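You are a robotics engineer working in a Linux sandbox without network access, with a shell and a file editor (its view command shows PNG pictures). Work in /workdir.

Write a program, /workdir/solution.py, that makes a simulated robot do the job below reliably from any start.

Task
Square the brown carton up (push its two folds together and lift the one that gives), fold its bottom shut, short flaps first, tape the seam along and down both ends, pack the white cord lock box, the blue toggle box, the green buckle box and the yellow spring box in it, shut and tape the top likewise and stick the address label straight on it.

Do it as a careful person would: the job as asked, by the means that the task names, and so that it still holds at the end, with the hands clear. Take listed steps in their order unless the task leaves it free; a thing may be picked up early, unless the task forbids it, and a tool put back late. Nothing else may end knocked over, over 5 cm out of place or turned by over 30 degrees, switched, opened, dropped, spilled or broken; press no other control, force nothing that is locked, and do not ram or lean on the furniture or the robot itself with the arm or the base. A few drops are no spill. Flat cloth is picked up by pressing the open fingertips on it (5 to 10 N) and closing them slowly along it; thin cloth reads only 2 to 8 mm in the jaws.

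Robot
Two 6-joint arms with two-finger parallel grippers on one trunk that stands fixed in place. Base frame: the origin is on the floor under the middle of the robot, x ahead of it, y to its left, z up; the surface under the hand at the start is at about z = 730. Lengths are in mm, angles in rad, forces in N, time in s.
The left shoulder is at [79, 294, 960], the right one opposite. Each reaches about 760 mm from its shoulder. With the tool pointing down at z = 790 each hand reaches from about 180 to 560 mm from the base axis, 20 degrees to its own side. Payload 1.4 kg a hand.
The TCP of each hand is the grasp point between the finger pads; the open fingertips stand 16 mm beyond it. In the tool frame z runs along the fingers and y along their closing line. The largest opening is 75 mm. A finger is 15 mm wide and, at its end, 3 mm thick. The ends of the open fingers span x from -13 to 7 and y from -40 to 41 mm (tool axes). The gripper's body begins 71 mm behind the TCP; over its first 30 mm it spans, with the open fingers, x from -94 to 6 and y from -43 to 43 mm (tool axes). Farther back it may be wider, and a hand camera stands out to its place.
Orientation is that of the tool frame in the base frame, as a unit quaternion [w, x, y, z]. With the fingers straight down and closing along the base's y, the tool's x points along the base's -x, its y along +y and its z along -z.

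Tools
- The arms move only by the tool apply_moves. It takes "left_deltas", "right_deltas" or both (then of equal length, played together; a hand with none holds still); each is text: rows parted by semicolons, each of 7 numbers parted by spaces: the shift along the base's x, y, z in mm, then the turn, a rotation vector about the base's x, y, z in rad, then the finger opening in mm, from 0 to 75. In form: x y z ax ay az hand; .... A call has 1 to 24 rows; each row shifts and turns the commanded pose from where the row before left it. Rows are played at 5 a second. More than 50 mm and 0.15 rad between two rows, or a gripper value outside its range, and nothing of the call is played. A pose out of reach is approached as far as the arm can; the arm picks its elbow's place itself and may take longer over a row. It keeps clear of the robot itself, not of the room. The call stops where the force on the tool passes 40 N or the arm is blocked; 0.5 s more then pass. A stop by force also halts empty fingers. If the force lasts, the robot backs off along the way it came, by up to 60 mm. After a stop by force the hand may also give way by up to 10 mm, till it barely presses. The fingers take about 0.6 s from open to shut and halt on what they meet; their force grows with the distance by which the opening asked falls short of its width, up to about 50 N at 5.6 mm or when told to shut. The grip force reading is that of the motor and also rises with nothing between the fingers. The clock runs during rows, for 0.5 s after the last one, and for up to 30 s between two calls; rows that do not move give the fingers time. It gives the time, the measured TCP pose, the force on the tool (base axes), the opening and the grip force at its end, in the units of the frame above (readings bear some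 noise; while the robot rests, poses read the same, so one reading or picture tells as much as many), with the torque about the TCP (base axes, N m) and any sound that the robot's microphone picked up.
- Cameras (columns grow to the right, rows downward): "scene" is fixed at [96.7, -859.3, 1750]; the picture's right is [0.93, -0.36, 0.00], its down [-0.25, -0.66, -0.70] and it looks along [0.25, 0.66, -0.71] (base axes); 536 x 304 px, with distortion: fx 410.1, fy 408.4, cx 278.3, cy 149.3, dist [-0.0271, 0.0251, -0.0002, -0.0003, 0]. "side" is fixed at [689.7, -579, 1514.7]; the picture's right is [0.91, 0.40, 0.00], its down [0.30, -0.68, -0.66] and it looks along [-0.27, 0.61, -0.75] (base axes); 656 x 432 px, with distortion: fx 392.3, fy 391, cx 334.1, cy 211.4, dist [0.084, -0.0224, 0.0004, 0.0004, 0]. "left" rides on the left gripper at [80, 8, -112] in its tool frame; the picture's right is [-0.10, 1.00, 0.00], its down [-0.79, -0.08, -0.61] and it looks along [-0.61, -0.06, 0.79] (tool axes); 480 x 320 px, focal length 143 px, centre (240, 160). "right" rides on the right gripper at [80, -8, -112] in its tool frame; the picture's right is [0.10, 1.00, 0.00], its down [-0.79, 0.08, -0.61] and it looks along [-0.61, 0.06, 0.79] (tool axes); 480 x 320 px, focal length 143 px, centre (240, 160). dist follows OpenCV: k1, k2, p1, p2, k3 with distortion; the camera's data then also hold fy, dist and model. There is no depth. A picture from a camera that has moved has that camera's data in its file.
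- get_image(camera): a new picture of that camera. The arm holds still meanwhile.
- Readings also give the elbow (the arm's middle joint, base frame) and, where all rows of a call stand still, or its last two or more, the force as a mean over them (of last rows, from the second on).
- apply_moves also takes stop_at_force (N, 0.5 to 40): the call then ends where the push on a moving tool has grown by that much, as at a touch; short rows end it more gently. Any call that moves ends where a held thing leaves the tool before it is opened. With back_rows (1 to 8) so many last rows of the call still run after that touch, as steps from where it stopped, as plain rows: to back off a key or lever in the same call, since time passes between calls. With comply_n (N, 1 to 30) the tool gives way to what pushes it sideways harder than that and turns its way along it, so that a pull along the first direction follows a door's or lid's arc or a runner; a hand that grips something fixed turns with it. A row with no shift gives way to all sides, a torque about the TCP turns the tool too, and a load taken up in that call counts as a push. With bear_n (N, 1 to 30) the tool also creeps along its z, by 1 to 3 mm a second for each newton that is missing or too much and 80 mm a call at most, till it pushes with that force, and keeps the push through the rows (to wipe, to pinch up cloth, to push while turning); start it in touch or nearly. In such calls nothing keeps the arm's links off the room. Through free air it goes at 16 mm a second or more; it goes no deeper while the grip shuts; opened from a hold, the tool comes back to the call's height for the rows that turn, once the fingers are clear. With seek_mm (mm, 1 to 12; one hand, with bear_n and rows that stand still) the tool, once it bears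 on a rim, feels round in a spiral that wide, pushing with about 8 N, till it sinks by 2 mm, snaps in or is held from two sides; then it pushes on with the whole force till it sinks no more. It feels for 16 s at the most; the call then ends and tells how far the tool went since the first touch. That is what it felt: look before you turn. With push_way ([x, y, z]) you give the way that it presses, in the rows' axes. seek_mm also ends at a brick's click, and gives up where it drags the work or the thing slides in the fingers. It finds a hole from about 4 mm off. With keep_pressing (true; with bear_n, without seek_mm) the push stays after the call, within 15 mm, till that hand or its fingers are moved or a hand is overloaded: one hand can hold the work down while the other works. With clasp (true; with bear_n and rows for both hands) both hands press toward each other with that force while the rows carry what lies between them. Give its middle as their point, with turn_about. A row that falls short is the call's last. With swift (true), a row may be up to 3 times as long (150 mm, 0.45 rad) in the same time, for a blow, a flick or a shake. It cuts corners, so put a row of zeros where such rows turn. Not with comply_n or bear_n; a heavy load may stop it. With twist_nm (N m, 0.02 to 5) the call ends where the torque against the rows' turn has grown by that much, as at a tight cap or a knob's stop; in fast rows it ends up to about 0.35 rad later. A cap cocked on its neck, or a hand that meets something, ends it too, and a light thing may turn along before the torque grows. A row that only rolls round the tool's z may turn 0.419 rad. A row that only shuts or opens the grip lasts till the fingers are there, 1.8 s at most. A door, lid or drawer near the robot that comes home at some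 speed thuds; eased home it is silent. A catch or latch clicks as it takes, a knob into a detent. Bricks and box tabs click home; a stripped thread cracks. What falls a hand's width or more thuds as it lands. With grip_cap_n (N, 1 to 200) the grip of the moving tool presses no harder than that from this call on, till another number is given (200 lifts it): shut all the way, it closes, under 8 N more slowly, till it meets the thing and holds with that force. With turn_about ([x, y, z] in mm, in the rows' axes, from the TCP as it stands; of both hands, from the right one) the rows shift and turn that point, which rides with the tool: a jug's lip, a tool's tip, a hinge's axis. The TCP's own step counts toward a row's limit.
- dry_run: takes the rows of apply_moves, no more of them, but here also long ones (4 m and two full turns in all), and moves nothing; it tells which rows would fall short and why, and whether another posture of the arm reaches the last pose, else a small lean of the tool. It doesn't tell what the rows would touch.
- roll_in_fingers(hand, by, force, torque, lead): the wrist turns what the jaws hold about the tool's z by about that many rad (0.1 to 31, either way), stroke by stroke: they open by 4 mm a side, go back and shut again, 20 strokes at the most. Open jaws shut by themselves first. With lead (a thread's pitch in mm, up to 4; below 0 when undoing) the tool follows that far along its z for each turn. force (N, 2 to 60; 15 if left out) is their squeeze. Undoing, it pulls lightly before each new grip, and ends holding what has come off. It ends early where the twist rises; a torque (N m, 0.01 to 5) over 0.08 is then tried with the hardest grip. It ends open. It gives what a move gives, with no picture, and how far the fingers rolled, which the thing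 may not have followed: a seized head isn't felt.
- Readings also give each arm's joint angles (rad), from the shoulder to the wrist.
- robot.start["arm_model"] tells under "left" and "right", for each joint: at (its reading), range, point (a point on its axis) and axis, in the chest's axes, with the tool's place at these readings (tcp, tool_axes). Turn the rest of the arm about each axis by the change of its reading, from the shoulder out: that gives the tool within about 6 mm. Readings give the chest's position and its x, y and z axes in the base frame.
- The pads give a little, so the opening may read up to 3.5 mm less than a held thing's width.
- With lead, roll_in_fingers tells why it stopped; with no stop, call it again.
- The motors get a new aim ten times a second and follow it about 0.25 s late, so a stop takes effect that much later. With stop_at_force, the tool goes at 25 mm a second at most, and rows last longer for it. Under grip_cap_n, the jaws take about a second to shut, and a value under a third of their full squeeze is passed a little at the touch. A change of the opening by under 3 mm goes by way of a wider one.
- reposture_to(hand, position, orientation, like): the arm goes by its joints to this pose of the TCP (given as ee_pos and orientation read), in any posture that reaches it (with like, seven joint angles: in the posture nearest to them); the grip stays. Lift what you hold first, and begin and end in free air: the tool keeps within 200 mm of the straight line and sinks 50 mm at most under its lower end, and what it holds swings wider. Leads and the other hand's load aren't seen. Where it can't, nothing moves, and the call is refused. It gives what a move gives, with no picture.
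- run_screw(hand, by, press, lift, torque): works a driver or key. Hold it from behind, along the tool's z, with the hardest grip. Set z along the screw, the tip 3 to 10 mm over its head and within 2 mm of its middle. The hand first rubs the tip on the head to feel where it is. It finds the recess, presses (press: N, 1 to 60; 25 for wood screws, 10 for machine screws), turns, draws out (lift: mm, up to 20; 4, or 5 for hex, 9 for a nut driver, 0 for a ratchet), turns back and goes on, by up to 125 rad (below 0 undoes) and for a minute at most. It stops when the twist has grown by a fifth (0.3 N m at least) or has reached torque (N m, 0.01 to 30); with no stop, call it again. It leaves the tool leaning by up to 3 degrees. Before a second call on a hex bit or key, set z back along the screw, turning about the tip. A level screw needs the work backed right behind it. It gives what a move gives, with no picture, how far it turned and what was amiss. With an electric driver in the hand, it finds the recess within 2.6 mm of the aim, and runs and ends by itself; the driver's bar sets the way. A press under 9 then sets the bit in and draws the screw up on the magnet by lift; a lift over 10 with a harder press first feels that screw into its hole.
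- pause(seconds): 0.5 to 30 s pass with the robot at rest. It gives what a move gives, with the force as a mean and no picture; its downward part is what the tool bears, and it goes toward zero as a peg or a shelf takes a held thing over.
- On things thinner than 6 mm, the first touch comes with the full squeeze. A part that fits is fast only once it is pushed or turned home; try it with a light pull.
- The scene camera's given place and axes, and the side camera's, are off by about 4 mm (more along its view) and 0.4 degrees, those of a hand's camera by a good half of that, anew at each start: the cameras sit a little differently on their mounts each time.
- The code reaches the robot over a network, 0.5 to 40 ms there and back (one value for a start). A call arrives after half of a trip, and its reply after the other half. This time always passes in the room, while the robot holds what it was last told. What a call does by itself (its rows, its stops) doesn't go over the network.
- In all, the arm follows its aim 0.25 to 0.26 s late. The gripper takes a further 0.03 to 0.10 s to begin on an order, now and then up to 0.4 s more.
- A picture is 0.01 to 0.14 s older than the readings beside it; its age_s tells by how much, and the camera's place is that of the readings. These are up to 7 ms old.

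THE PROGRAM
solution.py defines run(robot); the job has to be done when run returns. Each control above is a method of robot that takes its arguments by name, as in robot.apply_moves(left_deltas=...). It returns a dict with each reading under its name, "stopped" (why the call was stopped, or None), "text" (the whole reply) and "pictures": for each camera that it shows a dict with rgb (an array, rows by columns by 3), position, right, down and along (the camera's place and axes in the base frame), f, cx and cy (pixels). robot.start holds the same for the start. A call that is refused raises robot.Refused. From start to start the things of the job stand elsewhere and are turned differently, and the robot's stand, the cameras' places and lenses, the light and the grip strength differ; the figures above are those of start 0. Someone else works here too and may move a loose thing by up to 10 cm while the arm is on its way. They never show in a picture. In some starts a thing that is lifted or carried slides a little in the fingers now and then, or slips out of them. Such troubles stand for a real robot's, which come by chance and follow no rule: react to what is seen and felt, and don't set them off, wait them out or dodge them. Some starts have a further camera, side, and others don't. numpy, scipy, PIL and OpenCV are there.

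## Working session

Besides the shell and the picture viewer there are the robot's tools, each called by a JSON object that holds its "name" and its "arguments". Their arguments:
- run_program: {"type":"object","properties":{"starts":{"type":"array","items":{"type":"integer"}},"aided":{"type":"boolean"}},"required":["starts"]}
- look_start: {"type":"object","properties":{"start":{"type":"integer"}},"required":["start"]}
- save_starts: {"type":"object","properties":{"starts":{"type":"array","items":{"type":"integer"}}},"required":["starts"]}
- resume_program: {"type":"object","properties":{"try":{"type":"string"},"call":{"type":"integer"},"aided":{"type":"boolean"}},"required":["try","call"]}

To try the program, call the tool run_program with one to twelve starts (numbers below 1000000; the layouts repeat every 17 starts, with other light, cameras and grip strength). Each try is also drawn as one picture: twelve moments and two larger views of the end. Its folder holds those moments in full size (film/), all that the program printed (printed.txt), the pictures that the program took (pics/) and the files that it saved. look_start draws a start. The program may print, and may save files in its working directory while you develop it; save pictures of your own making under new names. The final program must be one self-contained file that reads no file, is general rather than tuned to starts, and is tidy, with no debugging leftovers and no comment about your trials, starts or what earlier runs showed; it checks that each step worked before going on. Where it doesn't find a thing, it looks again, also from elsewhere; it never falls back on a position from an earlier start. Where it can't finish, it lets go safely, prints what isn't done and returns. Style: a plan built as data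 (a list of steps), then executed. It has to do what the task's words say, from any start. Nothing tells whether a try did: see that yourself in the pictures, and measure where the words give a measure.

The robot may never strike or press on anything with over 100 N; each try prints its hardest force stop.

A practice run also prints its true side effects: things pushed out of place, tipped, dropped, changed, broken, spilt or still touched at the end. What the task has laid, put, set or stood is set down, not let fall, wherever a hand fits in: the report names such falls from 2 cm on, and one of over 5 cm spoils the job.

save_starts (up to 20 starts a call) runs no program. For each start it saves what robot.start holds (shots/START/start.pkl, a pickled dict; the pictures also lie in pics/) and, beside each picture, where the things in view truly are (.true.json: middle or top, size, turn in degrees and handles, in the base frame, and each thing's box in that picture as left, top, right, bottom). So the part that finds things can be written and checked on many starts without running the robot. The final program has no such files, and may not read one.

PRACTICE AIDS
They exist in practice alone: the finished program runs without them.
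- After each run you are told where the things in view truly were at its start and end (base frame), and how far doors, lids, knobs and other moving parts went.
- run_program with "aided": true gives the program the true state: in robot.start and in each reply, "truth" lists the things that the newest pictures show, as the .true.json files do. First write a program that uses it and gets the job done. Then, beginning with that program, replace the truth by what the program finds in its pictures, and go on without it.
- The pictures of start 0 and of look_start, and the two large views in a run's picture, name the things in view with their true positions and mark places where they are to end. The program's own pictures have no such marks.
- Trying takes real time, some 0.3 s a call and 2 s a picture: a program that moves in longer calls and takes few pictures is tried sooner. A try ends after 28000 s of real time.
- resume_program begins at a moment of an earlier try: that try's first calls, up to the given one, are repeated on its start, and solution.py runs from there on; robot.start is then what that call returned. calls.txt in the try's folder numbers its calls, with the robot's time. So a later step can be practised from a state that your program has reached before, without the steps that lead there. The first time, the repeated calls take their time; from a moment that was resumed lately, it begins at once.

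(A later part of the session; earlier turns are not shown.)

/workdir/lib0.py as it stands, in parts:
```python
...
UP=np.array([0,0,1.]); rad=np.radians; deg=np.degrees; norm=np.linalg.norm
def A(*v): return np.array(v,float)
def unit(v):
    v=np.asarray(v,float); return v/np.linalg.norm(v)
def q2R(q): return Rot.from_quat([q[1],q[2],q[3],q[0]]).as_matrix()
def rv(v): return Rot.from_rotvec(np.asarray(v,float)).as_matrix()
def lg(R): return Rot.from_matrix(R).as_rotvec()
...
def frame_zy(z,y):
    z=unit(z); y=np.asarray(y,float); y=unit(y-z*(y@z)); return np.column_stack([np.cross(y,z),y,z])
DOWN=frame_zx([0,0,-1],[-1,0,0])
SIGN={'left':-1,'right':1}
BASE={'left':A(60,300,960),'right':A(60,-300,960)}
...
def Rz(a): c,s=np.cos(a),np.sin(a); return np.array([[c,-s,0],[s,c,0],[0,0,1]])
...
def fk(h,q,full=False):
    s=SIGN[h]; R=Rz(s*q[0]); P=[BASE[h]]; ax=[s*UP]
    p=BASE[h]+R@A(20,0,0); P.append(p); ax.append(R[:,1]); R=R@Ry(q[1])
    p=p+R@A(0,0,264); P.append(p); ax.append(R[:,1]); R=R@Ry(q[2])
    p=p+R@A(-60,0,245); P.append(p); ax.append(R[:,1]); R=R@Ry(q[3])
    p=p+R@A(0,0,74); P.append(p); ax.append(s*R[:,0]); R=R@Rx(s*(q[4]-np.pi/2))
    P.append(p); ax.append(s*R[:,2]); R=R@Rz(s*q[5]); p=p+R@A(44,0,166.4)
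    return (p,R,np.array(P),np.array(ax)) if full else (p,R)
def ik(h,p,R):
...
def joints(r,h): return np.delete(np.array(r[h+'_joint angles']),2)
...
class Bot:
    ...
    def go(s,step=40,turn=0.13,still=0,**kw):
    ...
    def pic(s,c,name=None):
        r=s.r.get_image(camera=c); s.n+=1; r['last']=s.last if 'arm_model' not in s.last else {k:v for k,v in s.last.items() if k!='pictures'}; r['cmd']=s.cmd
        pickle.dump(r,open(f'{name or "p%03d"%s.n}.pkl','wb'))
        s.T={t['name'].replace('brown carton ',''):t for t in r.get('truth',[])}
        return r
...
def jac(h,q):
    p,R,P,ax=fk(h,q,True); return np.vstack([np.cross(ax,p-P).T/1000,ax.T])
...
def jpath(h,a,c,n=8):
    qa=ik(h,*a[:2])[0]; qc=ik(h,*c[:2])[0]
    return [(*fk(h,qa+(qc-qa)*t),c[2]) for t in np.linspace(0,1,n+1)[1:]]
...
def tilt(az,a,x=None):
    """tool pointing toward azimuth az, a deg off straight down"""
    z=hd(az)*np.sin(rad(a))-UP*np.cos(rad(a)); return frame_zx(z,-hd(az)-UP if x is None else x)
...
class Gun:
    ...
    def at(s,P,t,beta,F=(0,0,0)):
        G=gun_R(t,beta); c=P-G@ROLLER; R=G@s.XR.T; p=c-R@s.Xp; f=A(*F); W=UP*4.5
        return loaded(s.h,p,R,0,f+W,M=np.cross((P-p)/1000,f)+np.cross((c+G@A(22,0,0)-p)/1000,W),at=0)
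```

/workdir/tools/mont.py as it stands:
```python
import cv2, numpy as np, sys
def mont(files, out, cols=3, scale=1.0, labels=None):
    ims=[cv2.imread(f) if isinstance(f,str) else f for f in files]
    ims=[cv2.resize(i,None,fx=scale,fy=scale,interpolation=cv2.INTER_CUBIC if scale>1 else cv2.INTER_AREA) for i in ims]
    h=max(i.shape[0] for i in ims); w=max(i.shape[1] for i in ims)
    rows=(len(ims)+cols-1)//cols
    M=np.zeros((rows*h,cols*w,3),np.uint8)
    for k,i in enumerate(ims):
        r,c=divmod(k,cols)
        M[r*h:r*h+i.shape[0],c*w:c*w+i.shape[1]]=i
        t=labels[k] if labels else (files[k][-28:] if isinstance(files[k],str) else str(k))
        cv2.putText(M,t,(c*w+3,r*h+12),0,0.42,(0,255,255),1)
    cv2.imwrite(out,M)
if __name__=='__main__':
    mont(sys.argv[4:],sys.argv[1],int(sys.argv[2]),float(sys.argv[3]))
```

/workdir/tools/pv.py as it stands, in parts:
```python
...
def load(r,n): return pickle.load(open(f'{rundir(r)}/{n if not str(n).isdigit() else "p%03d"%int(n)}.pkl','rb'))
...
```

```bash
cd /workdir; python3 - <<'E'
import sys;sys.path[:0]=['tools']
from pv import *
ims=[]
for s,ns in ((4,(9,31,55,120,150,170)),(12,(9,31,150))):
  for n in ns:
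    import os
    f=f'runs/050_start{s}/p%03d.pkl'
    d=pickle.load(open(f%n if os.path.exists(f%n) else f%(n+1),'rb')); (k,c),=d['pictures'].items(); ims.append(c['rgb'][:,:,::-1])
mont(ims,'v/m.png',3,1.0,list('abcdefghi'))
print({k:v for k,v in c.items() if k!='rgb'}); print(d['last']['text'])
E
```

```text
{'position': array([ 280.8, -102.8, 1018.8]), 'right': array([ 0.75,  0.62, -0.24]), 'down': array([ 0.55, -0.38,  0.75]), 'along': array([ 0.38, -0.69, -0.62]), 'f': 142.8, 'cx': 240.0, 'cy': 160.0, 'age_s': 0.083}
t: 178.9
left_ee_pos: [299.9, 328.2, 930.5]
left_orientation: [0.003, 0.006, 1.0, -0.005]
left_wrist_force: [-1.0, 0.1, -0.4]
left_mean force: [-0.46, 0.06, -0.31]
left_moment: [0.02, 0.0, -0.01]
left_finger_gap: 75.0
left_gripper_force: 0.2
left_joint angles: [-0.103, 0.065, 0.0, 1.955, 1.115, 1.56, -0.115]
left_elbow: [99.2, 303.1, 1223.6]
right_ee_pos: [328.7, -194.9, 928.7]
right_orientation: [0.054, 0.45, 0.879, -0.15]
right_wrist_force: [-0.5, 0.5, 1.1]
right_mean force: [-0.42, -0.62, 0.1]
right_moment: [-0.01, 0.0, 0.04]
right_finger_gap: 74.9
right_gripper_force: 0.0
right_joint angles: [0.387, 0.265, 0.0, 1.724, 1.314, 1.848, 1.358]
right_elbow: [142.7, -265.7, 1212.9]
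right joints allow a turn about the tool's z of: [0.524, -3.665]
chest position: [-0.2, -0.2, 960.0]
chest axes: [[1.0, 0.0, 0.0], [0.0, 1.0, 0.0], [0.0, 0.0, 1.0]]
```

View /workdir/v/m.png

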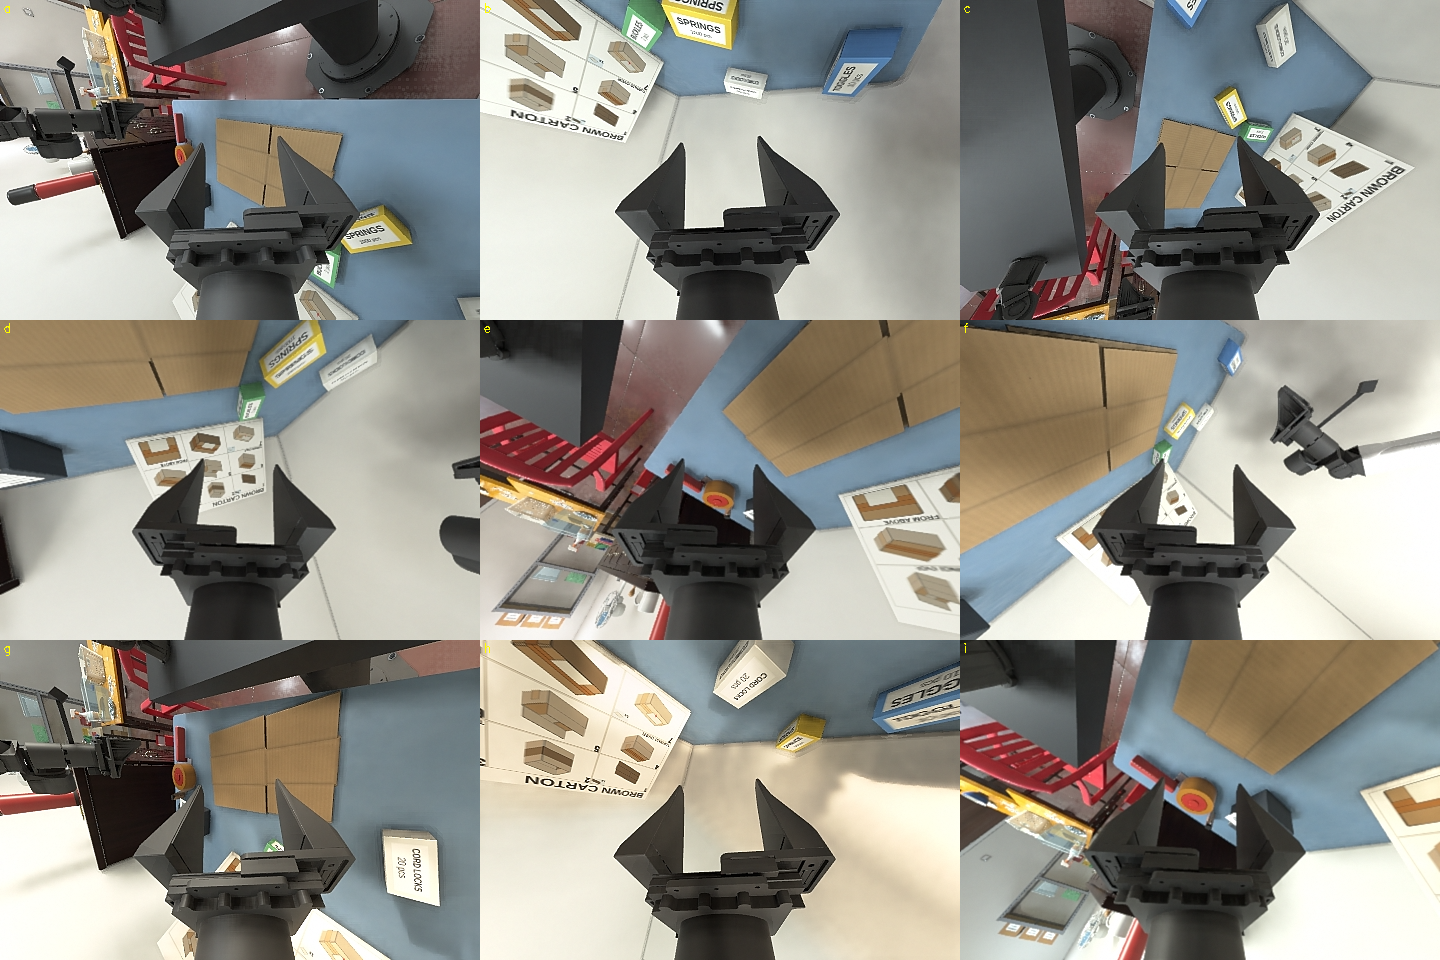

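```bash
cd /workdir; cat > tools/ba.py <<'E'
import sys,glob,pickle,os; sys.path[:0]=['/workdir','/workdir/tools']
from lib0 import *
import scipy.sparse as sp, scipy.sparse.linalg as spl
def views(d):
    V=[]
    for f in sorted(glob.glob(d+'/p*.pkl')):
        r=pickle.load(open(f,'rb')); (k,c),=r['pictures'].items()
        if k not in BASE: continue
        q=joints(r['last'],k); p,R=A(*r['last'][k+'_ee_pos']),q2R(r['last'][k+'_orientation'])
        V.append(dict(h=k,c=c,q=q,p=p,R=R,name=f[-7:-4],last=r['last'],cmd=r['cmd'][k]))
    return V
def feats(v,mask):
    c=v['c']; S=520; X,Y=np.meshgrid((np.arange(640)-320)/S,(np.arange(500)-250)/S); k=2/(1-X*X-Y*Y)
    mx,my=(X*k*c['f']+c['cx']).astype('f'),(Y*k*c['f']+c['cy']).astype('f')
    g=cv2.remap(cv2.cvtColor(c['rgb'],cv2.COLOR_RGB2GRAY),mx,my,cv2.INTER_CUBIC,borderMode=cv2.BORDER_REPLICATE); m=cv2.erode(cv2.remap(mask,mx,my,0),np.ones((9,9)))
    kp,de=cv2.SIFT_create(1200,contrastThreshold=.025).detectAndCompute(g,m)
    P=(np.array([k.pt for k in kp])-[320.25,250.25])/S; P=P*(2/(1-(P**2).sum(1)))[:,None]
    de=np.sqrt(de/de.sum(1,keepdims=True)); d=np.c_[P,np.ones(len(P))]
    return d/norm(d,axis=1,keepdims=True),de
if __name__=='__main__':
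    d=sys.argv[1]; V=views(d)
    for h in BASE:
        g=np.array([v['c']['rgb'].max(2) for v in V if v['h']==h]); m=(np.percentile(g,85,axis=0)>125).astype('u1')*255
        for v in V:
            if v['h']==h: v['d'],v['de']=feats(v,m); c=v['c']; v['Rc']=np.column_stack([c['right'],c['down'],c['along']]); v['pc']=c['position']
    M=[]
    for i,a in enumerate(V):
        for j,b in enumerate(V[:i]):
            S=a['de']@b['de'].T; D=np.sqrt(np.maximum(2-2*S,0)); k=D.argmin(1); s=np.partition(D,1,1)
            ok=np.nonzero((s[:,0]<.75*s[:,1])&(D.argmin(0)[k]==np.arange(len(k))))[0]
            da,db=a['d'][ok]@a['Rc'].T,b['d'][k[ok]]@b['Rc'].T
            ok=ok[np.abs(np.cross(da,db)@unit(a['pc']-b['pc']))<.2]
            if len(ok)<12: continue
            pa,pb=a['d'][ok],b['d'][k[ok]]
            E,inl=cv2.findEssentialMat(pa[:,:2]/pa[:,2:],pb[:,:2]/pb[:,2:],np.eye(3),cv2.RANSAC,.999,.006)
            ok=ok[inl.ravel()>0]
            if len(ok)>=10: M+=[((i,x),(j,k[x])) for x in ok]
    par={}
    def f(x):
        while par.setdefault(x,x)!=x: par[x]=par[par[x]]; x=par[x]
        return x
    for x,y in M: par[f(x)]=f(y)
    G={}
    for x in list(par): G.setdefault(f(x),[]).append(x)
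    G=[g for g in G.values() if len(g)>=3 and len({x[0] for x in g})>=len(g)*.9]
    O=[(i,t,V[i]['d'][k]) for t,g in enumerate(G) for i,k in g]
    print(len(M),len(G),len(O))
    for v in V: del v['de'],v['d']; v['c']={k:x for k,x in v['c'].items() if k!='rgb'}
    pickle.dump((V,O),open(d+'/ba.pk','wb'))
E
time (python3 tools/ba.py runs/050_start4 & python3 tools/ba.py runs/050_start12; wait)
```

```text
72102 1993 13741
113028 2017 14110
real	1m15.510s
user	2m25.192s
sys	0m3.651s
```

```bash
cd /workdir; cat > tools/ba2.py <<'E'
import sys,pickle; sys.path[:0]=['/workdir','/workdir/tools']
from lib0 import *
import scipy.sparse as sp
d=sys.argv[1]; V,O=pickle.load(open(d+'/ba.pk','rb'))
I=np.array([o[0] for o in O]); T=np.array([o[1] for o in O]); D=np.array([o[2] for o in O]); n=len(V); m=T.max()+1
R0=np.array([v['Rc'] for v in V]); P0=np.array([v['pc'] for v in V]); R=R0.copy(); P=P0.copy()
def sk(v): z=np.zeros(len(v)); return np.stack([z,-v[:,2],v[:,1],v[:,2],z,-v[:,0],-v[:,1],v[:,0],z],1).reshape(-1,3,3)
def tri(R,P):
    W=np.einsum('nij,nj->ni',R[I],D); X=np.zeros((m,3)); first=np.unique(T,return_index=True)[1]; best=np.full(m,9e9)
    for k in (0,1):
      for r in np.geomspace(120,5000,30):
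        Y=P[I[first+k]]+W[first+k]*r; e=Y[T]-P[I]; e=np.bincount(T,np.minimum(norm(e/norm(e,axis=1,keepdims=True)-W,axis=1),.2)); X[e<best]=Y[e<best]; best=np.minimum(e,best)
    return X
X=tri(R,P)
for it in range(45):
    if it in(8,16): X=tri(R,P)
    s=max(.05*.8**it,.003); Y=X[T]-P[I]; L=norm(Y,axis=1); U=Y/L[:,None]; W=np.einsum('nij,nj->ni',R[I],D); r=U-W; e=norm(r,axis=1); w=1/(1+(e/s)**2)/s**2*(e<6*s)
    Jx=(np.eye(3)-U[:,:,None]*U[:,None])/L[:,None,None]; Jc=np.concatenate([-Jx,sk(W)],2)
    Hx=np.zeros((m,3,3)); np.add.at(Hx,T,w[:,None,None]*Jx@Jx); Hx+=np.eye(3)/(.3*norm(X-P.mean(0),axis=1))[:,None,None]**2; gx=np.zeros((m,3)); np.add.at(gx,T,w[:,None]*np.einsum('nij,ni->nj',Jx,r))
    Hc=np.zeros((n,6,6)); np.add.at(Hc,I,w[:,None,None]*Jc.transpose(0,2,1)@Jc); gc=np.zeros((n,6)); np.add.at(gc,I,w[:,None]*np.einsum('nij,ni->nj',Jc,r)); Hc0=Hc.copy()
    pw=1/A(15,15,15,.06,.06,.06)**2; Hc+=np.diag(pw); gc+=pw*np.c_[P-P0,Rot.from_matrix(R@R0.transpose(0,2,1)).as_rotvec()]
    B=np.zeros((n,m,6,3)); np.add.at(B,(I,T),w[:,None,None]*Jc.transpose(0,2,1)@Jx); Hi=np.linalg.inv(Hx)
    BH=(B@Hi).transpose(0,2,1,3).reshape(6*n,3*m); B=B.transpose(0,2,1,3).reshape(6*n,3*m)
    dc=-np.linalg.solve(sp.block_diag(Hc).toarray()-BH@B.T,gc.ravel()-BH@gx.ravel()); dx=-np.einsum('nij,nj->ni',Hi,gx+(B.T@dc).reshape(m,3)); dc=dc.reshape(n,6)
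    P+=dc[:,:3]; R=Rot.from_rotvec(dc[:,3:]).as_matrix()@R; X+=dx
print('median px',np.median(e)*143,'inl',(e<.01).mean())
for i,v in enumerate(V): v['Rt']=R[i]; v['pt']=P[i]; v['H']=Hc0[i]; v['n']=((I==i)&(e<.01)).sum()
print(sorted(int(v['n']) for v in V)[::6])
pickle.dump((V,X),open(d+'/ba2.pk','wb'))
E
cat > tools/ba3.py <<'E'
import sys,pickle; sys.path[:0]=['/workdir','/workdir/tools']
from lib0 import *
from scipy.optimize import least_squares
d=sys.argv[1]; V,X=pickle.load(open(d+'/ba2.pk','rb')); V=[v for v in V if v['n']>=40]
def tq(h,q):
    p,R,P,ax=fk(h,q,True); g=-UP/1000
    t=lambda c,k:np.array([ax[j]@np.cross(c-P[j],g) if j<=k else 0 for j in range(6)])
    return t(p+R@A(-44,0,-100),5)+t(P[3],2)*.8+t(P[2],1)*1.2
def res(x,full=False):
    out=[];E=[]
    for v in V:
        h=v['h']; y=x[7+12*(h=='right'):][:12]; p0,R0=fk(h,v['q']); q=v['q']+y[:6]+x[31:37]*tq(h,v['q']); p,R=fk(h,q)
        lp=v['R'].T@(v['pc']-v['p']); lR=v['R'].T@v['Rc']
        pc=p+R@(lp+y[6:9]); Rc=R@rv(y[9:12])@lR
        G=rv(x[3:6]); pt=A(400,0,950)+x[:3]+G@(v['pt']-A(400,0,950))*(1+x[6]); Rt=G@v['Rt']
        e=np.r_[pt-pc,lg(Rt@Rc.T)]; E.append(e); out+=list(e/A(1.5,1.5,1.5,.004,.004,.004))
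    for k in(7,19): out+=list(x[k:k+12]/np.r_[[.05]*6,[2]*3,[.004]*3])
    return np.array(E) if full else np.array(out+list(x[31:37]))
x=least_squares(res,np.zeros(37),loss='soft_l1',x_scale='jac',max_nfev=25).x
E=res(x,True)
print(len(V),'sim',x[:3],deg(x[3:6]),x[6]); 
for k in(7,19): print('off',deg(x[k:k+6]),x[k+6:k+9],deg(x[k+9:k+12]))
print('flex',x[31:37]*10); print('rms',E[:,:3].std(0),deg(E[:,3:].std(0)),'med',np.median(abs(E[:,:3]),0),deg(np.median(abs(E[:,3:]),0)))
E
for s in 4 12; do (export OMP_NUM_THREADS=1; python3 tools/ba2.py runs/050_start$s; python3 tools/ba3.py runs/050_start$s) > v/ba$s.txt 2>&1 & done; wait; cat v/ba4.txt v/ba12.txt
```

```text
median px 0.21933703925995798 inl 0.850673281360737
[44, 67, 86, 99, 109, 116, 125, 130, 136, 143, 154, 165, 174, 185, 195]
90 sim [ 3.42  8.08 -5.74] [ 0.34 -0.48  1.83] 0.004668445562112142
off [-1.07  0.85  0.09  0.27  0.96  0.53] [-3.38  0.78  1.21] [ 0.1  -0.07 -0.03]
off [ 1.36  1.07 -0.61 -2.58  0.31 -2.92] [ 3.    0.25 -4.06] [-0.33 -0.25 -0.02]
flex [0.   0.03 0.13 0.54 1.37 0.  ]
rms [1.06 0.88 1.08] [0.12 0.13 0.19] med [0.66 0.71 0.7 ] [0.09 0.1  0.14]
median px 0.22771134284816866 inl 0.8424423258860345
[27, 70, 76, 89, 102, 108, 116, 125, 130, 136, 145, 161, 169, 188, 199]
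88 sim [-11.29   7.57  -7.81] [0.13 3.8  0.88] 0.009206306378252168
off [-0.99 -0.17  0.84  4.05  0.4   1.87] [-0.84  2.21  2.32] [ 0.04 -0.28 -0.06]
off [ 0.95  0.11 -0.29  2.81 -0.08  1.69] [-1.66  0.01 -0.16] [0.1  0.02 0.01]
flex [-0.    0.09  0.02  0.82  1.39  0.  ]
rms [0.98 0.94 0.86] [0.12 0.13 0.18] med [0.6  0.69 0.5 ] [0.07 0.09 0.13]
```

```bash
cd /workdir; cat > tools/ba4.py <<'E'
import sys,pickle; sys.path[:0]=['/workdir','/workdir/tools']
from lib0 import *
from scipy.optimize import least_squares
VV=[[v for v in pickle.load(open(f'runs/050_start{s}/ba2.pk','rb'))[0] if v['n']>=60] for s in(4,12)]
def tq(h,q):
    p,R,P,ax=fk(h,q,True); g=-UP/1000
    t=lambda c,k:np.array([ax[j]@np.cross(c-P[j],g) if j<=k else 0 for j in range(6)])
    return t(p+R@A(-40,0,-100),5)*9+t(P[3],2)*10+t(P[2],1)*12
def FK(h,Q):
    s=SIGN[h]; E=lambda a,v:Rot.from_euler(a,v[:,None]).as_matrix()
    R=E('z',s*Q[:,0]); p=BASE[h]+R@A(20,0,0); R=R@E('y',Q[:,1]); p=p+R@A(0,0,264); R=R@E('y',Q[:,2]); p=p+R@A(-60,0,245); R=R@E('y',Q[:,3]); p=p+R@A(0,0,74); R=R@E('x',s*(Q[:,4]-np.pi/2))@E('z',s*Q[:,5]); return p+R@A(44,0,166.4),R
G=[]
for k,V in enumerate(VV):
    for j,h in enumerate(BASE):
        W=[v for v in V if v['h']==h]; g=lambda f:np.array([f(v) for v in W])
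        G.append((k,j,h,g(lambda v:v['q']),g(lambda v:tq(h,v['q'])),g(lambda v:v['R'].T@(v['pc']-v['p'])),g(lambda v:v['R'].T@v['Rc']),g(lambda v:v['pt']),g(lambda v:v['Rt']),g(lambda v:ik(h,*v['cmd'][:2])[0]-v['q'])))
        print('cam in tool',G[-1][5].mean(0),G[-1][5].std(0),'fk err',g(lambda v:fk(h,v['q'])[0]-v['p']).mean(0),'lag mrad',(abs(G[-1][-1]).mean(0)*1000).round(1),(G[-1][-1].mean(0)*1000).round(1))
def res(x,full=False):
    out=[];EE=[]
    for k,j,h,Q,T,lp,lR,pt,Rt,lag in G:
        s=x[18+31*k:][:7]; y=x[25+31*k+12*j:][:12]
        p,R=FK(h,Q+y[:6]+x[:6]*T+x[6:12]*np.tanh(T/.03)+x[12:18]*np.sign(lag))
        pc=p+np.einsum('nij,nj->ni',R,lp+y[6:9]); Rc=R@rv(y[9:12])@lR; S=rv(s[3:6])
        e=np.c_[A(400,0,950)+s[:3]+(pt-A(400,0,950))@S.T*(1+s[6])-pc,Rot.from_matrix(S@Rt@Rc.transpose(0,2,1)).as_rotvec()]; EE.append(e)
        out+=[(e/A(1,1,1,.0025,.0025,.0025)).ravel(),y/np.r_[[.05]*6,[2]*3,[.004]*3]]
    return np.vstack(EE) if full else np.concatenate(out+[x[:18]/.02])
r=least_squares(res,np.zeros(80),loss='soft_l1',x_scale='jac',max_nfev=40); x=r.x; sd=np.sqrt(np.diag(np.linalg.inv(r.jac.T@r.jac)))
for n,k in(('flex mrad/Nm',0),('backlash',6),('dir',12)): print(n,x[k:k+6]*1000,'+-',sd[k:k+6]*1000)
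for k in(25,37,56,68): print(deg(x[k:k+6]),x[k+6:k+9],deg(x[k+9:k+12]))
E=res(x,True); print(E[:,:3].std(0),deg(E[:,3:].std(0)))
E
python3 tools/ba4.py
```

```text
cam in tool [  79.22    7.61 -111.85] [0.27 0.39 0.22] fk err [ 0.02 -0.04 -0.09] lag mrad [ 6.5 10.9 11.1  8.8  9.2  8.4] [-0.6 -1.2 -1.6  0.3 -2.3  0.1]
cam in tool [  79.81   -7.73 -112.38] [0.3  0.37 0.2 ] fk err [ 0.14 -0.02 -0.07] lag mrad [ 4.2 10.7 10.5  8.4  7.2  8.1] [ 2.3  0.5 -3.  -1.8 -0.2 -0.7]
cam in tool [  79.72    7.96 -112.33] [0.5  0.44 0.26] fk err [ 0.07 -0.02 -0.08] lag mrad [ 4.4 10.6  9.3  9.6 10.1  7.9] [-2.1 -2.  -0.7  1.5 -1.  -2.2]
cam in tool [  78.92   -7.87 -112.13] [0.36 0.54 0.35] fk err [-0.03  0.06 -0.1 ] lag mrad [ 4.4 11.2 10.   7.3  9.6  7.6] [ 0.7 -0.2 -1.8 -1.9 -1.  -0.2]
flex mrad/Nm [0.   0.52 0.64 5.53 9.92 0.16] +- [20.    0.14  0.54  0.98  1.87 19.84]
backlash [ 0.    4.19 -0.87  1.53  1.37  1.31] +- [20.   16.09 15.77  0.42  0.46  0.94]
dir [-2.65 -0.41 -0.09 -0.31 -0.55 -0.74] +- [0.19 0.24 0.24 0.24 0.27 0.23]
[-1.02  0.66  0.05  0.36  1.    0.52] [-3.14  0.94  1.33] [ 0.11 -0.06 -0.03]
[ 1.35  0.78 -0.47 -2.57  0.31 -2.93] [ 3.03  0.23 -4.11] [-0.33 -0.28 -0.02]
[-0.97 -0.08  0.55  4.11  0.42  1.91] [-0.81  2.3   2.43] [ 0.04 -0.26 -0.06]
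[ 0.98  0.16 -0.44  2.78 -0.09  1.7 ] [-1.92 -0.06 -0.29] [0.08 0.01 0.02]
[0.84 0.69 0.95] [0.11 0.12 0.11]
```

```bash
cd /workdir
python3 tools/lay.py
```

```text
0 [ 384. -102.] 19 gun None None lab [638.0, -318.0] -16.0
1 [498.  48.] 0 gun None None lab [693.0, -257.0] 0.0
2 [383. 237.] 54 gun None None lab [710.0, 202.0] 40.0
3 [454. -39.] -9 gun None None lab [632.0, -307.0] 36.0
4 [448. -52.] 0 gun None None lab [643.0, -357.0] 0.0
5 [514. -66.] 42 gun [528.0, -370.0, 759.0] -7.0 lab [790.0, -240.0] -26.0
6 [416. -48.] -26 gun None None lab [622.0, -275.0] -14.0
7 [406.  34.] 1 gun None None lab [607.0, -334.0] 36.0
8 [372. -35.] 8 gun None None lab [534.0, -266.0] -20.0
9 [430. -68.] -16 gun None None lab [685.0, -301.0] -1.0
10 [ 503. -125.] -6 gun None None lab [680.0, -236.0] -17.0
11 [427.  36.] 28 gun None None lab [623.0, -159.0] -21.0
12 [328. -59.] 12 gun None None lab [543.0, -307.0] 0.0
13 [336. -96.] -18 gun None None lab [617.0, -326.0] -21.0
14 [483. -13.] 6 gun None None lab [745.0, -164.0] -25.0
15 [ 273. -204.] -46 gun None None lab [303.0, -485.0] -58.0
16 [432. -67.] 23 gun None None lab [705.0, -304.0] 18.0
```

View /workdir/v/m.png

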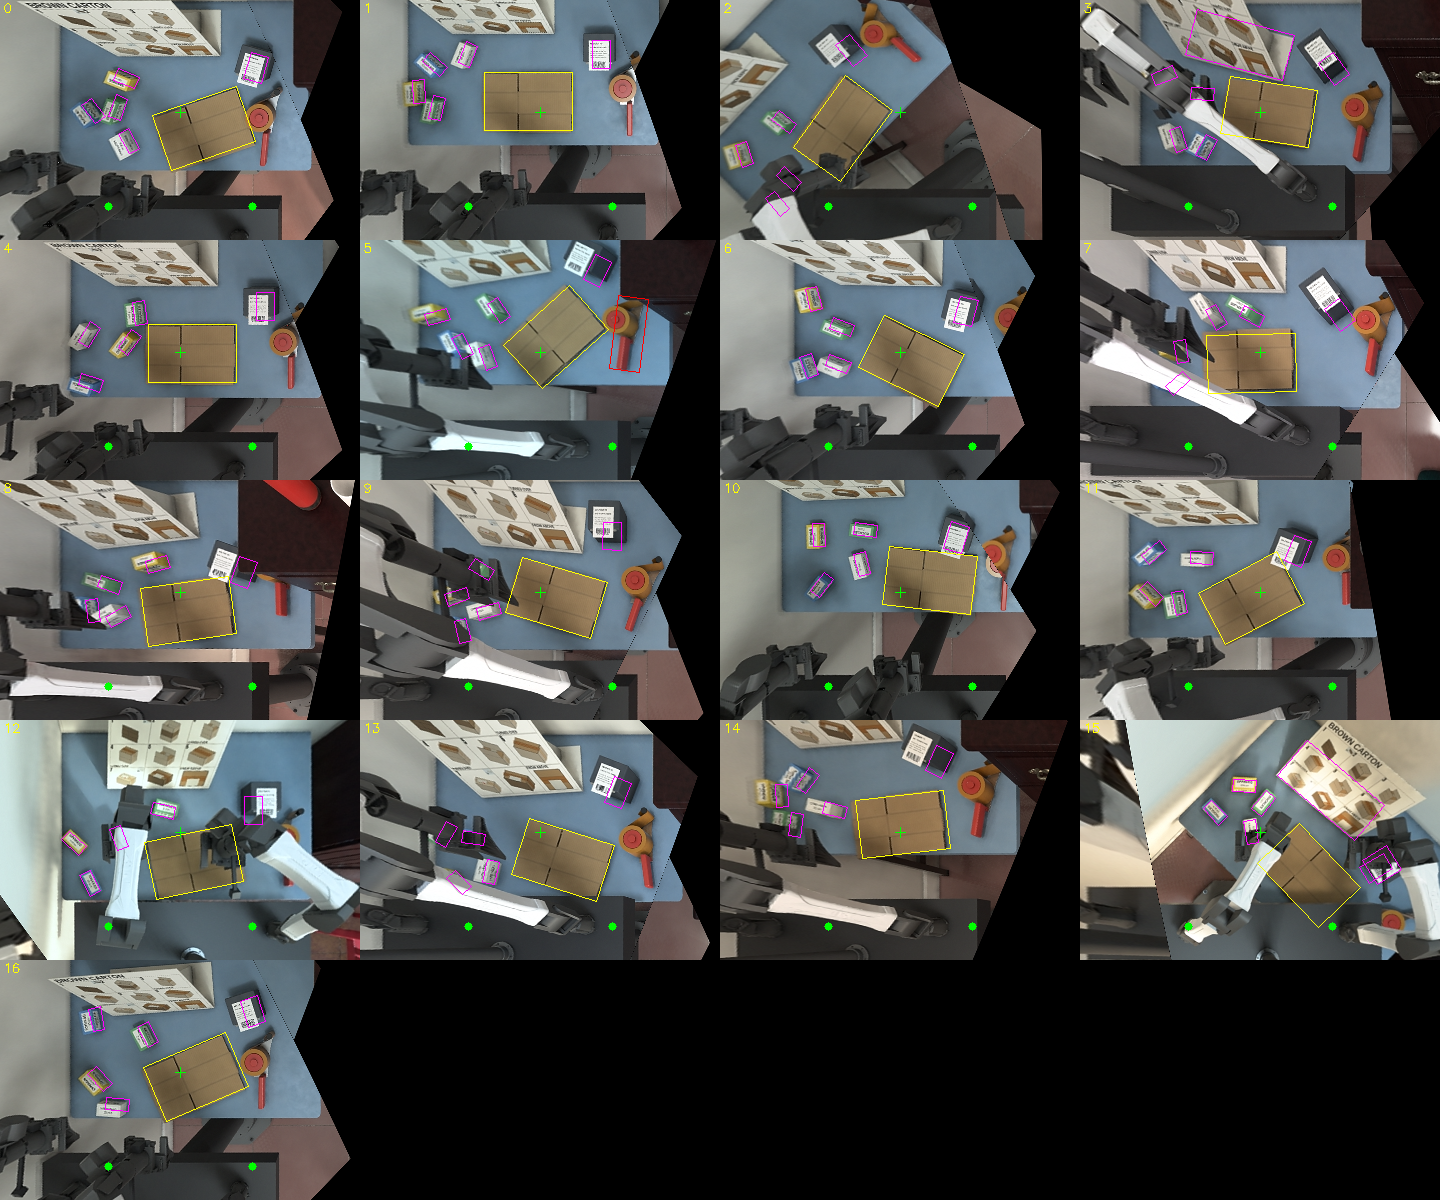

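```bash
cd /workdir
cat > tools/cal4.py <<'E'
import sys,pickle; sys.path[:0]=['/workdir','/workdir/tools']
from lib0 import *
CAL={4:{'left':(rad(A(-1.02,.66,.05,.36,1.,.52)),A(-3.14,.94,1.33),rad(A(.11,-.06,-.03))),'right':(rad(A(1.35,.78,-.47,-2.57,.31,-2.93)),A(3.03,.23,-4.11),rad(A(-.33,-.28,-.02)))},
12:{'left':(rad(A(-.97,-.08,.55,4.11,.42,1.91)),A(-.81,2.3,2.43),rad(A(.04,-.26,-.06))),'right':(rad(A(.98,.16,-.44,2.78,-.09,1.7)),A(-1.92,-.06,-.29),rad(A(.08,.01,.02)))}}
def tq(h,q):
    p,R,P,ax=fk(h,q,True); g=-UP/1000
    t=lambda c,k:np.array([ax[j]@np.cross(c-P[j],g) if j<=k else 0 for j in range(6)])
    return t(p+R@A(-40,0,-100),5)*9+t(P[3],2)*10+t(P[2],1)*12
def trueq(s,h,last):
    q=joints(last,h); T=tq(h,q); return q+CAL[s][h][0]+A(0,.52,.64,5.5,9.9,0)/1e3*T+A(0,4.2,-.9,1.5,1.4,1.3)/1e3*np.tanh(T/.03)
def truecam(s,r):
    (h,c),=r['pictures'].items()
    if h not in BASE: return c
    l=r['last']; p0,R0=A(*l[h+'_ee_pos']),q2R(l[h+'_orientation']); p,R=fk(h,trueq(s,h,l)); c=dict(c)
    c['position']=p+R@(R0.T@(c['position']-p0)+CAL[s][h][1])
    for k in('right','down','along'): c[k]=R@rv(CAL[s][h][2])@R0.T@c[k]
    return c
E
cat > solution.py <<'E'
import sys,os
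sys.path.insert(0,'/workdir')
from lib0 import *
def run(robot):
    b=Bot(robot); b.quiet=True
    b.go(right=(A(330,-120,900),DOWN,75),left=(A(330,200,930),DOWN,75))
    b.go(left=jpath('left',b.cmd['left'],(A(360,130,1000),frame_zy([0,-1,-.45],[1,0,0])@Rz(np.pi),0)) if 0 else jpath('left',b.cmd['left'],(A(370,110,1010),tilt(-90,68),0)),still=3)
    for g in (75,0):
        for a in ((-70,-45,-20,0,20,45,70,90,115,135) if g else (135,90,45,0,-45)):
            R=Rz(rad(a))@DOWN; b.go(right=(A(374,-120,890)+R[:,0]*44,R,g),still=5); b.pic('left','h%d_%d'%(g,a))
    b.pic('side','side'); b.pic('scene','scene')
E
```

```text
(no output)
```

{"name": "run_program", "arguments": {"starts": [4], "aided": true}}

```text
start 4: the program ran to its end; ended at 43 s after 34 calls; force stops 0; side effects: none; picture: runs/051_start4/film.png
truly, at the start (base frame, mm): white cord lock box middle [525.0, 378.0, 748.0], turned 149.0 degrees; brown carton inside top [408.0, 23.0, 808.0], turned -90.0 degrees; blue toggle box middle [325.0, 371.0, 748.0], turned -108.0 degrees; green buckle box middle [616.0, 167.0, 748.0], turned -173.0 degrees; yellow spring box middle [493.0, 209.0, 748.0], turned 143.0 degrees; address label middle [643.0, -357.0, 805.0], turned -90.0 degrees; brown carton back bottom flap middle [364.0, -127.0, 741.0], turned to 0.0 degrees (shut 90.0, open 0.0); brown carton left bottom flap middle [368.0, 58.0, 738.0], turned to 0.0 degrees (shut 90.0, open 0.0); brown carton front bottom flap middle [364.0, 23.0, 732.0], turned to 0.0 degrees (shut 90.0, open 0.0); brown carton right bottom flap middle [368.0, -162.0, 734.0], turned to -0.0 degrees (shut 90.0, open 0.0); brown carton left wall middle [448.0, 58.0, 738.0], turned to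 2.0 degrees (shut 90.0, open 0.0); brown carton back wall middle [448.0, -127.0, 741.0], turned to 178.0 degrees (shut 90.0, open 0.0); brown carton right wall middle [448.0, -162.0, 734.0], turned to 2.0 degrees (shut 90.0, open 0.0); brown carton left top flap middle [528.0, 58.0, 738.0], turned to 0.0 degrees (shut 90.0, open 0.0); brown carton front top flap middle [532.0, 23.0, 732.0], turned to 0.0 degrees (shut 90.0, open 0.0); brown carton back top flap middle [532.0, -127.0, 741.0], turned to 0.0 degrees (shut 90.0, open 0.0)
truly, at the end (base frame, mm): white cord lock box middle [525.0, 378.0, 748.0], turned 149.0 degrees; brown carton inside top [408.0, 23.0, 808.0], turned -90.0 degrees; blue toggle box middle [325.0, 371.0, 748.0], turned -108.0 degrees; green buckle box middle [616.0, 167.0, 748.0], turned -173.0 degrees; yellow spring box middle [493.0, 209.0, 748.0], turned 143.0 degrees; address label middle [643.0, -357.0, 805.0], turned -90.0 degrees; brown carton back bottom flap middle [364.0, -127.0, 741.0], turned to 0.0 degrees (shut 90.0, open 0.0); brown carton right bottom flap middle [368.0, -162.0, 734.0], turned to -0.0 degrees (shut 90.0, open 0.0); brown carton back wall middle [448.0, -127.0, 741.0], turned to 178.0 degrees (shut 90.0, open 0.0); brown carton front bottom flap middle [364.0, 23.0, 732.0], turned to 0.0 degrees (shut 90.0, open 0.0); brown carton right wall middle [448.0, -162.0, 734.0], turned to 2.0 degrees (shut 90.0, open 0.0); brown carton left bottom flap middle [368.0, 58.0, 738.0], turned to 0.0 degrees (shut 90.0, open 0.0); brown carton left wall middle [448.0, 58.0, 738.0], turned to 2.0 degrees (shut 90.0, open 0.0); brown carton back top flap middle [532.0, -127.0, 741.0], turned to 0.0 degrees (shut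 90.0, open 0.0); brown carton right top flap middle [528.0, -162.0, 734.0], turned to -0.0 degrees (shut 90.0, open 0.0); brown carton front top flap middle [532.0, 23.0, 732.0], turned to 0.0 degrees (shut 90.0, open 0.0)
truly, parts that move: brown carton back bottom flap turns from 90 (shut) to 0 (open) degrees: 0 at the start, 0 to 0 on the way, 0 at the end; brown carton left bottom flap turns from 90 (shut) to 0 (open) degrees: 0 at the start, 0 to 0 on the way, 0 at the end; brown carton front bottom flap turns from 90 (shut) to 0 (open) degrees: 0 at the start, 0 to 0 on the way, 0 at the end; brown carton right bottom flap turns from 90 (shut) to 0 (open) degrees: -0 at the start, -0 to -0 on the way, -0 at the end; brown carton left wall turns from 90 (shut) to 0 (open) degrees: 2 at the start, 2 to 2 on the way, 2 at the end; brown carton back wall turns from 90 (shut) to 0 (open) degrees: 178 at the start, 178 to 178 on the way, 178 at the end; brown carton right wall turns from 90 (shut) to 0 (open) degrees: 2 at the start, 2 to 2 on the way, 2 at the end; brown carton left top flap turns from 90 (shut) to 0 (open) degrees: 0 at the start, 0 to 0 on the way, 0 at the end
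```

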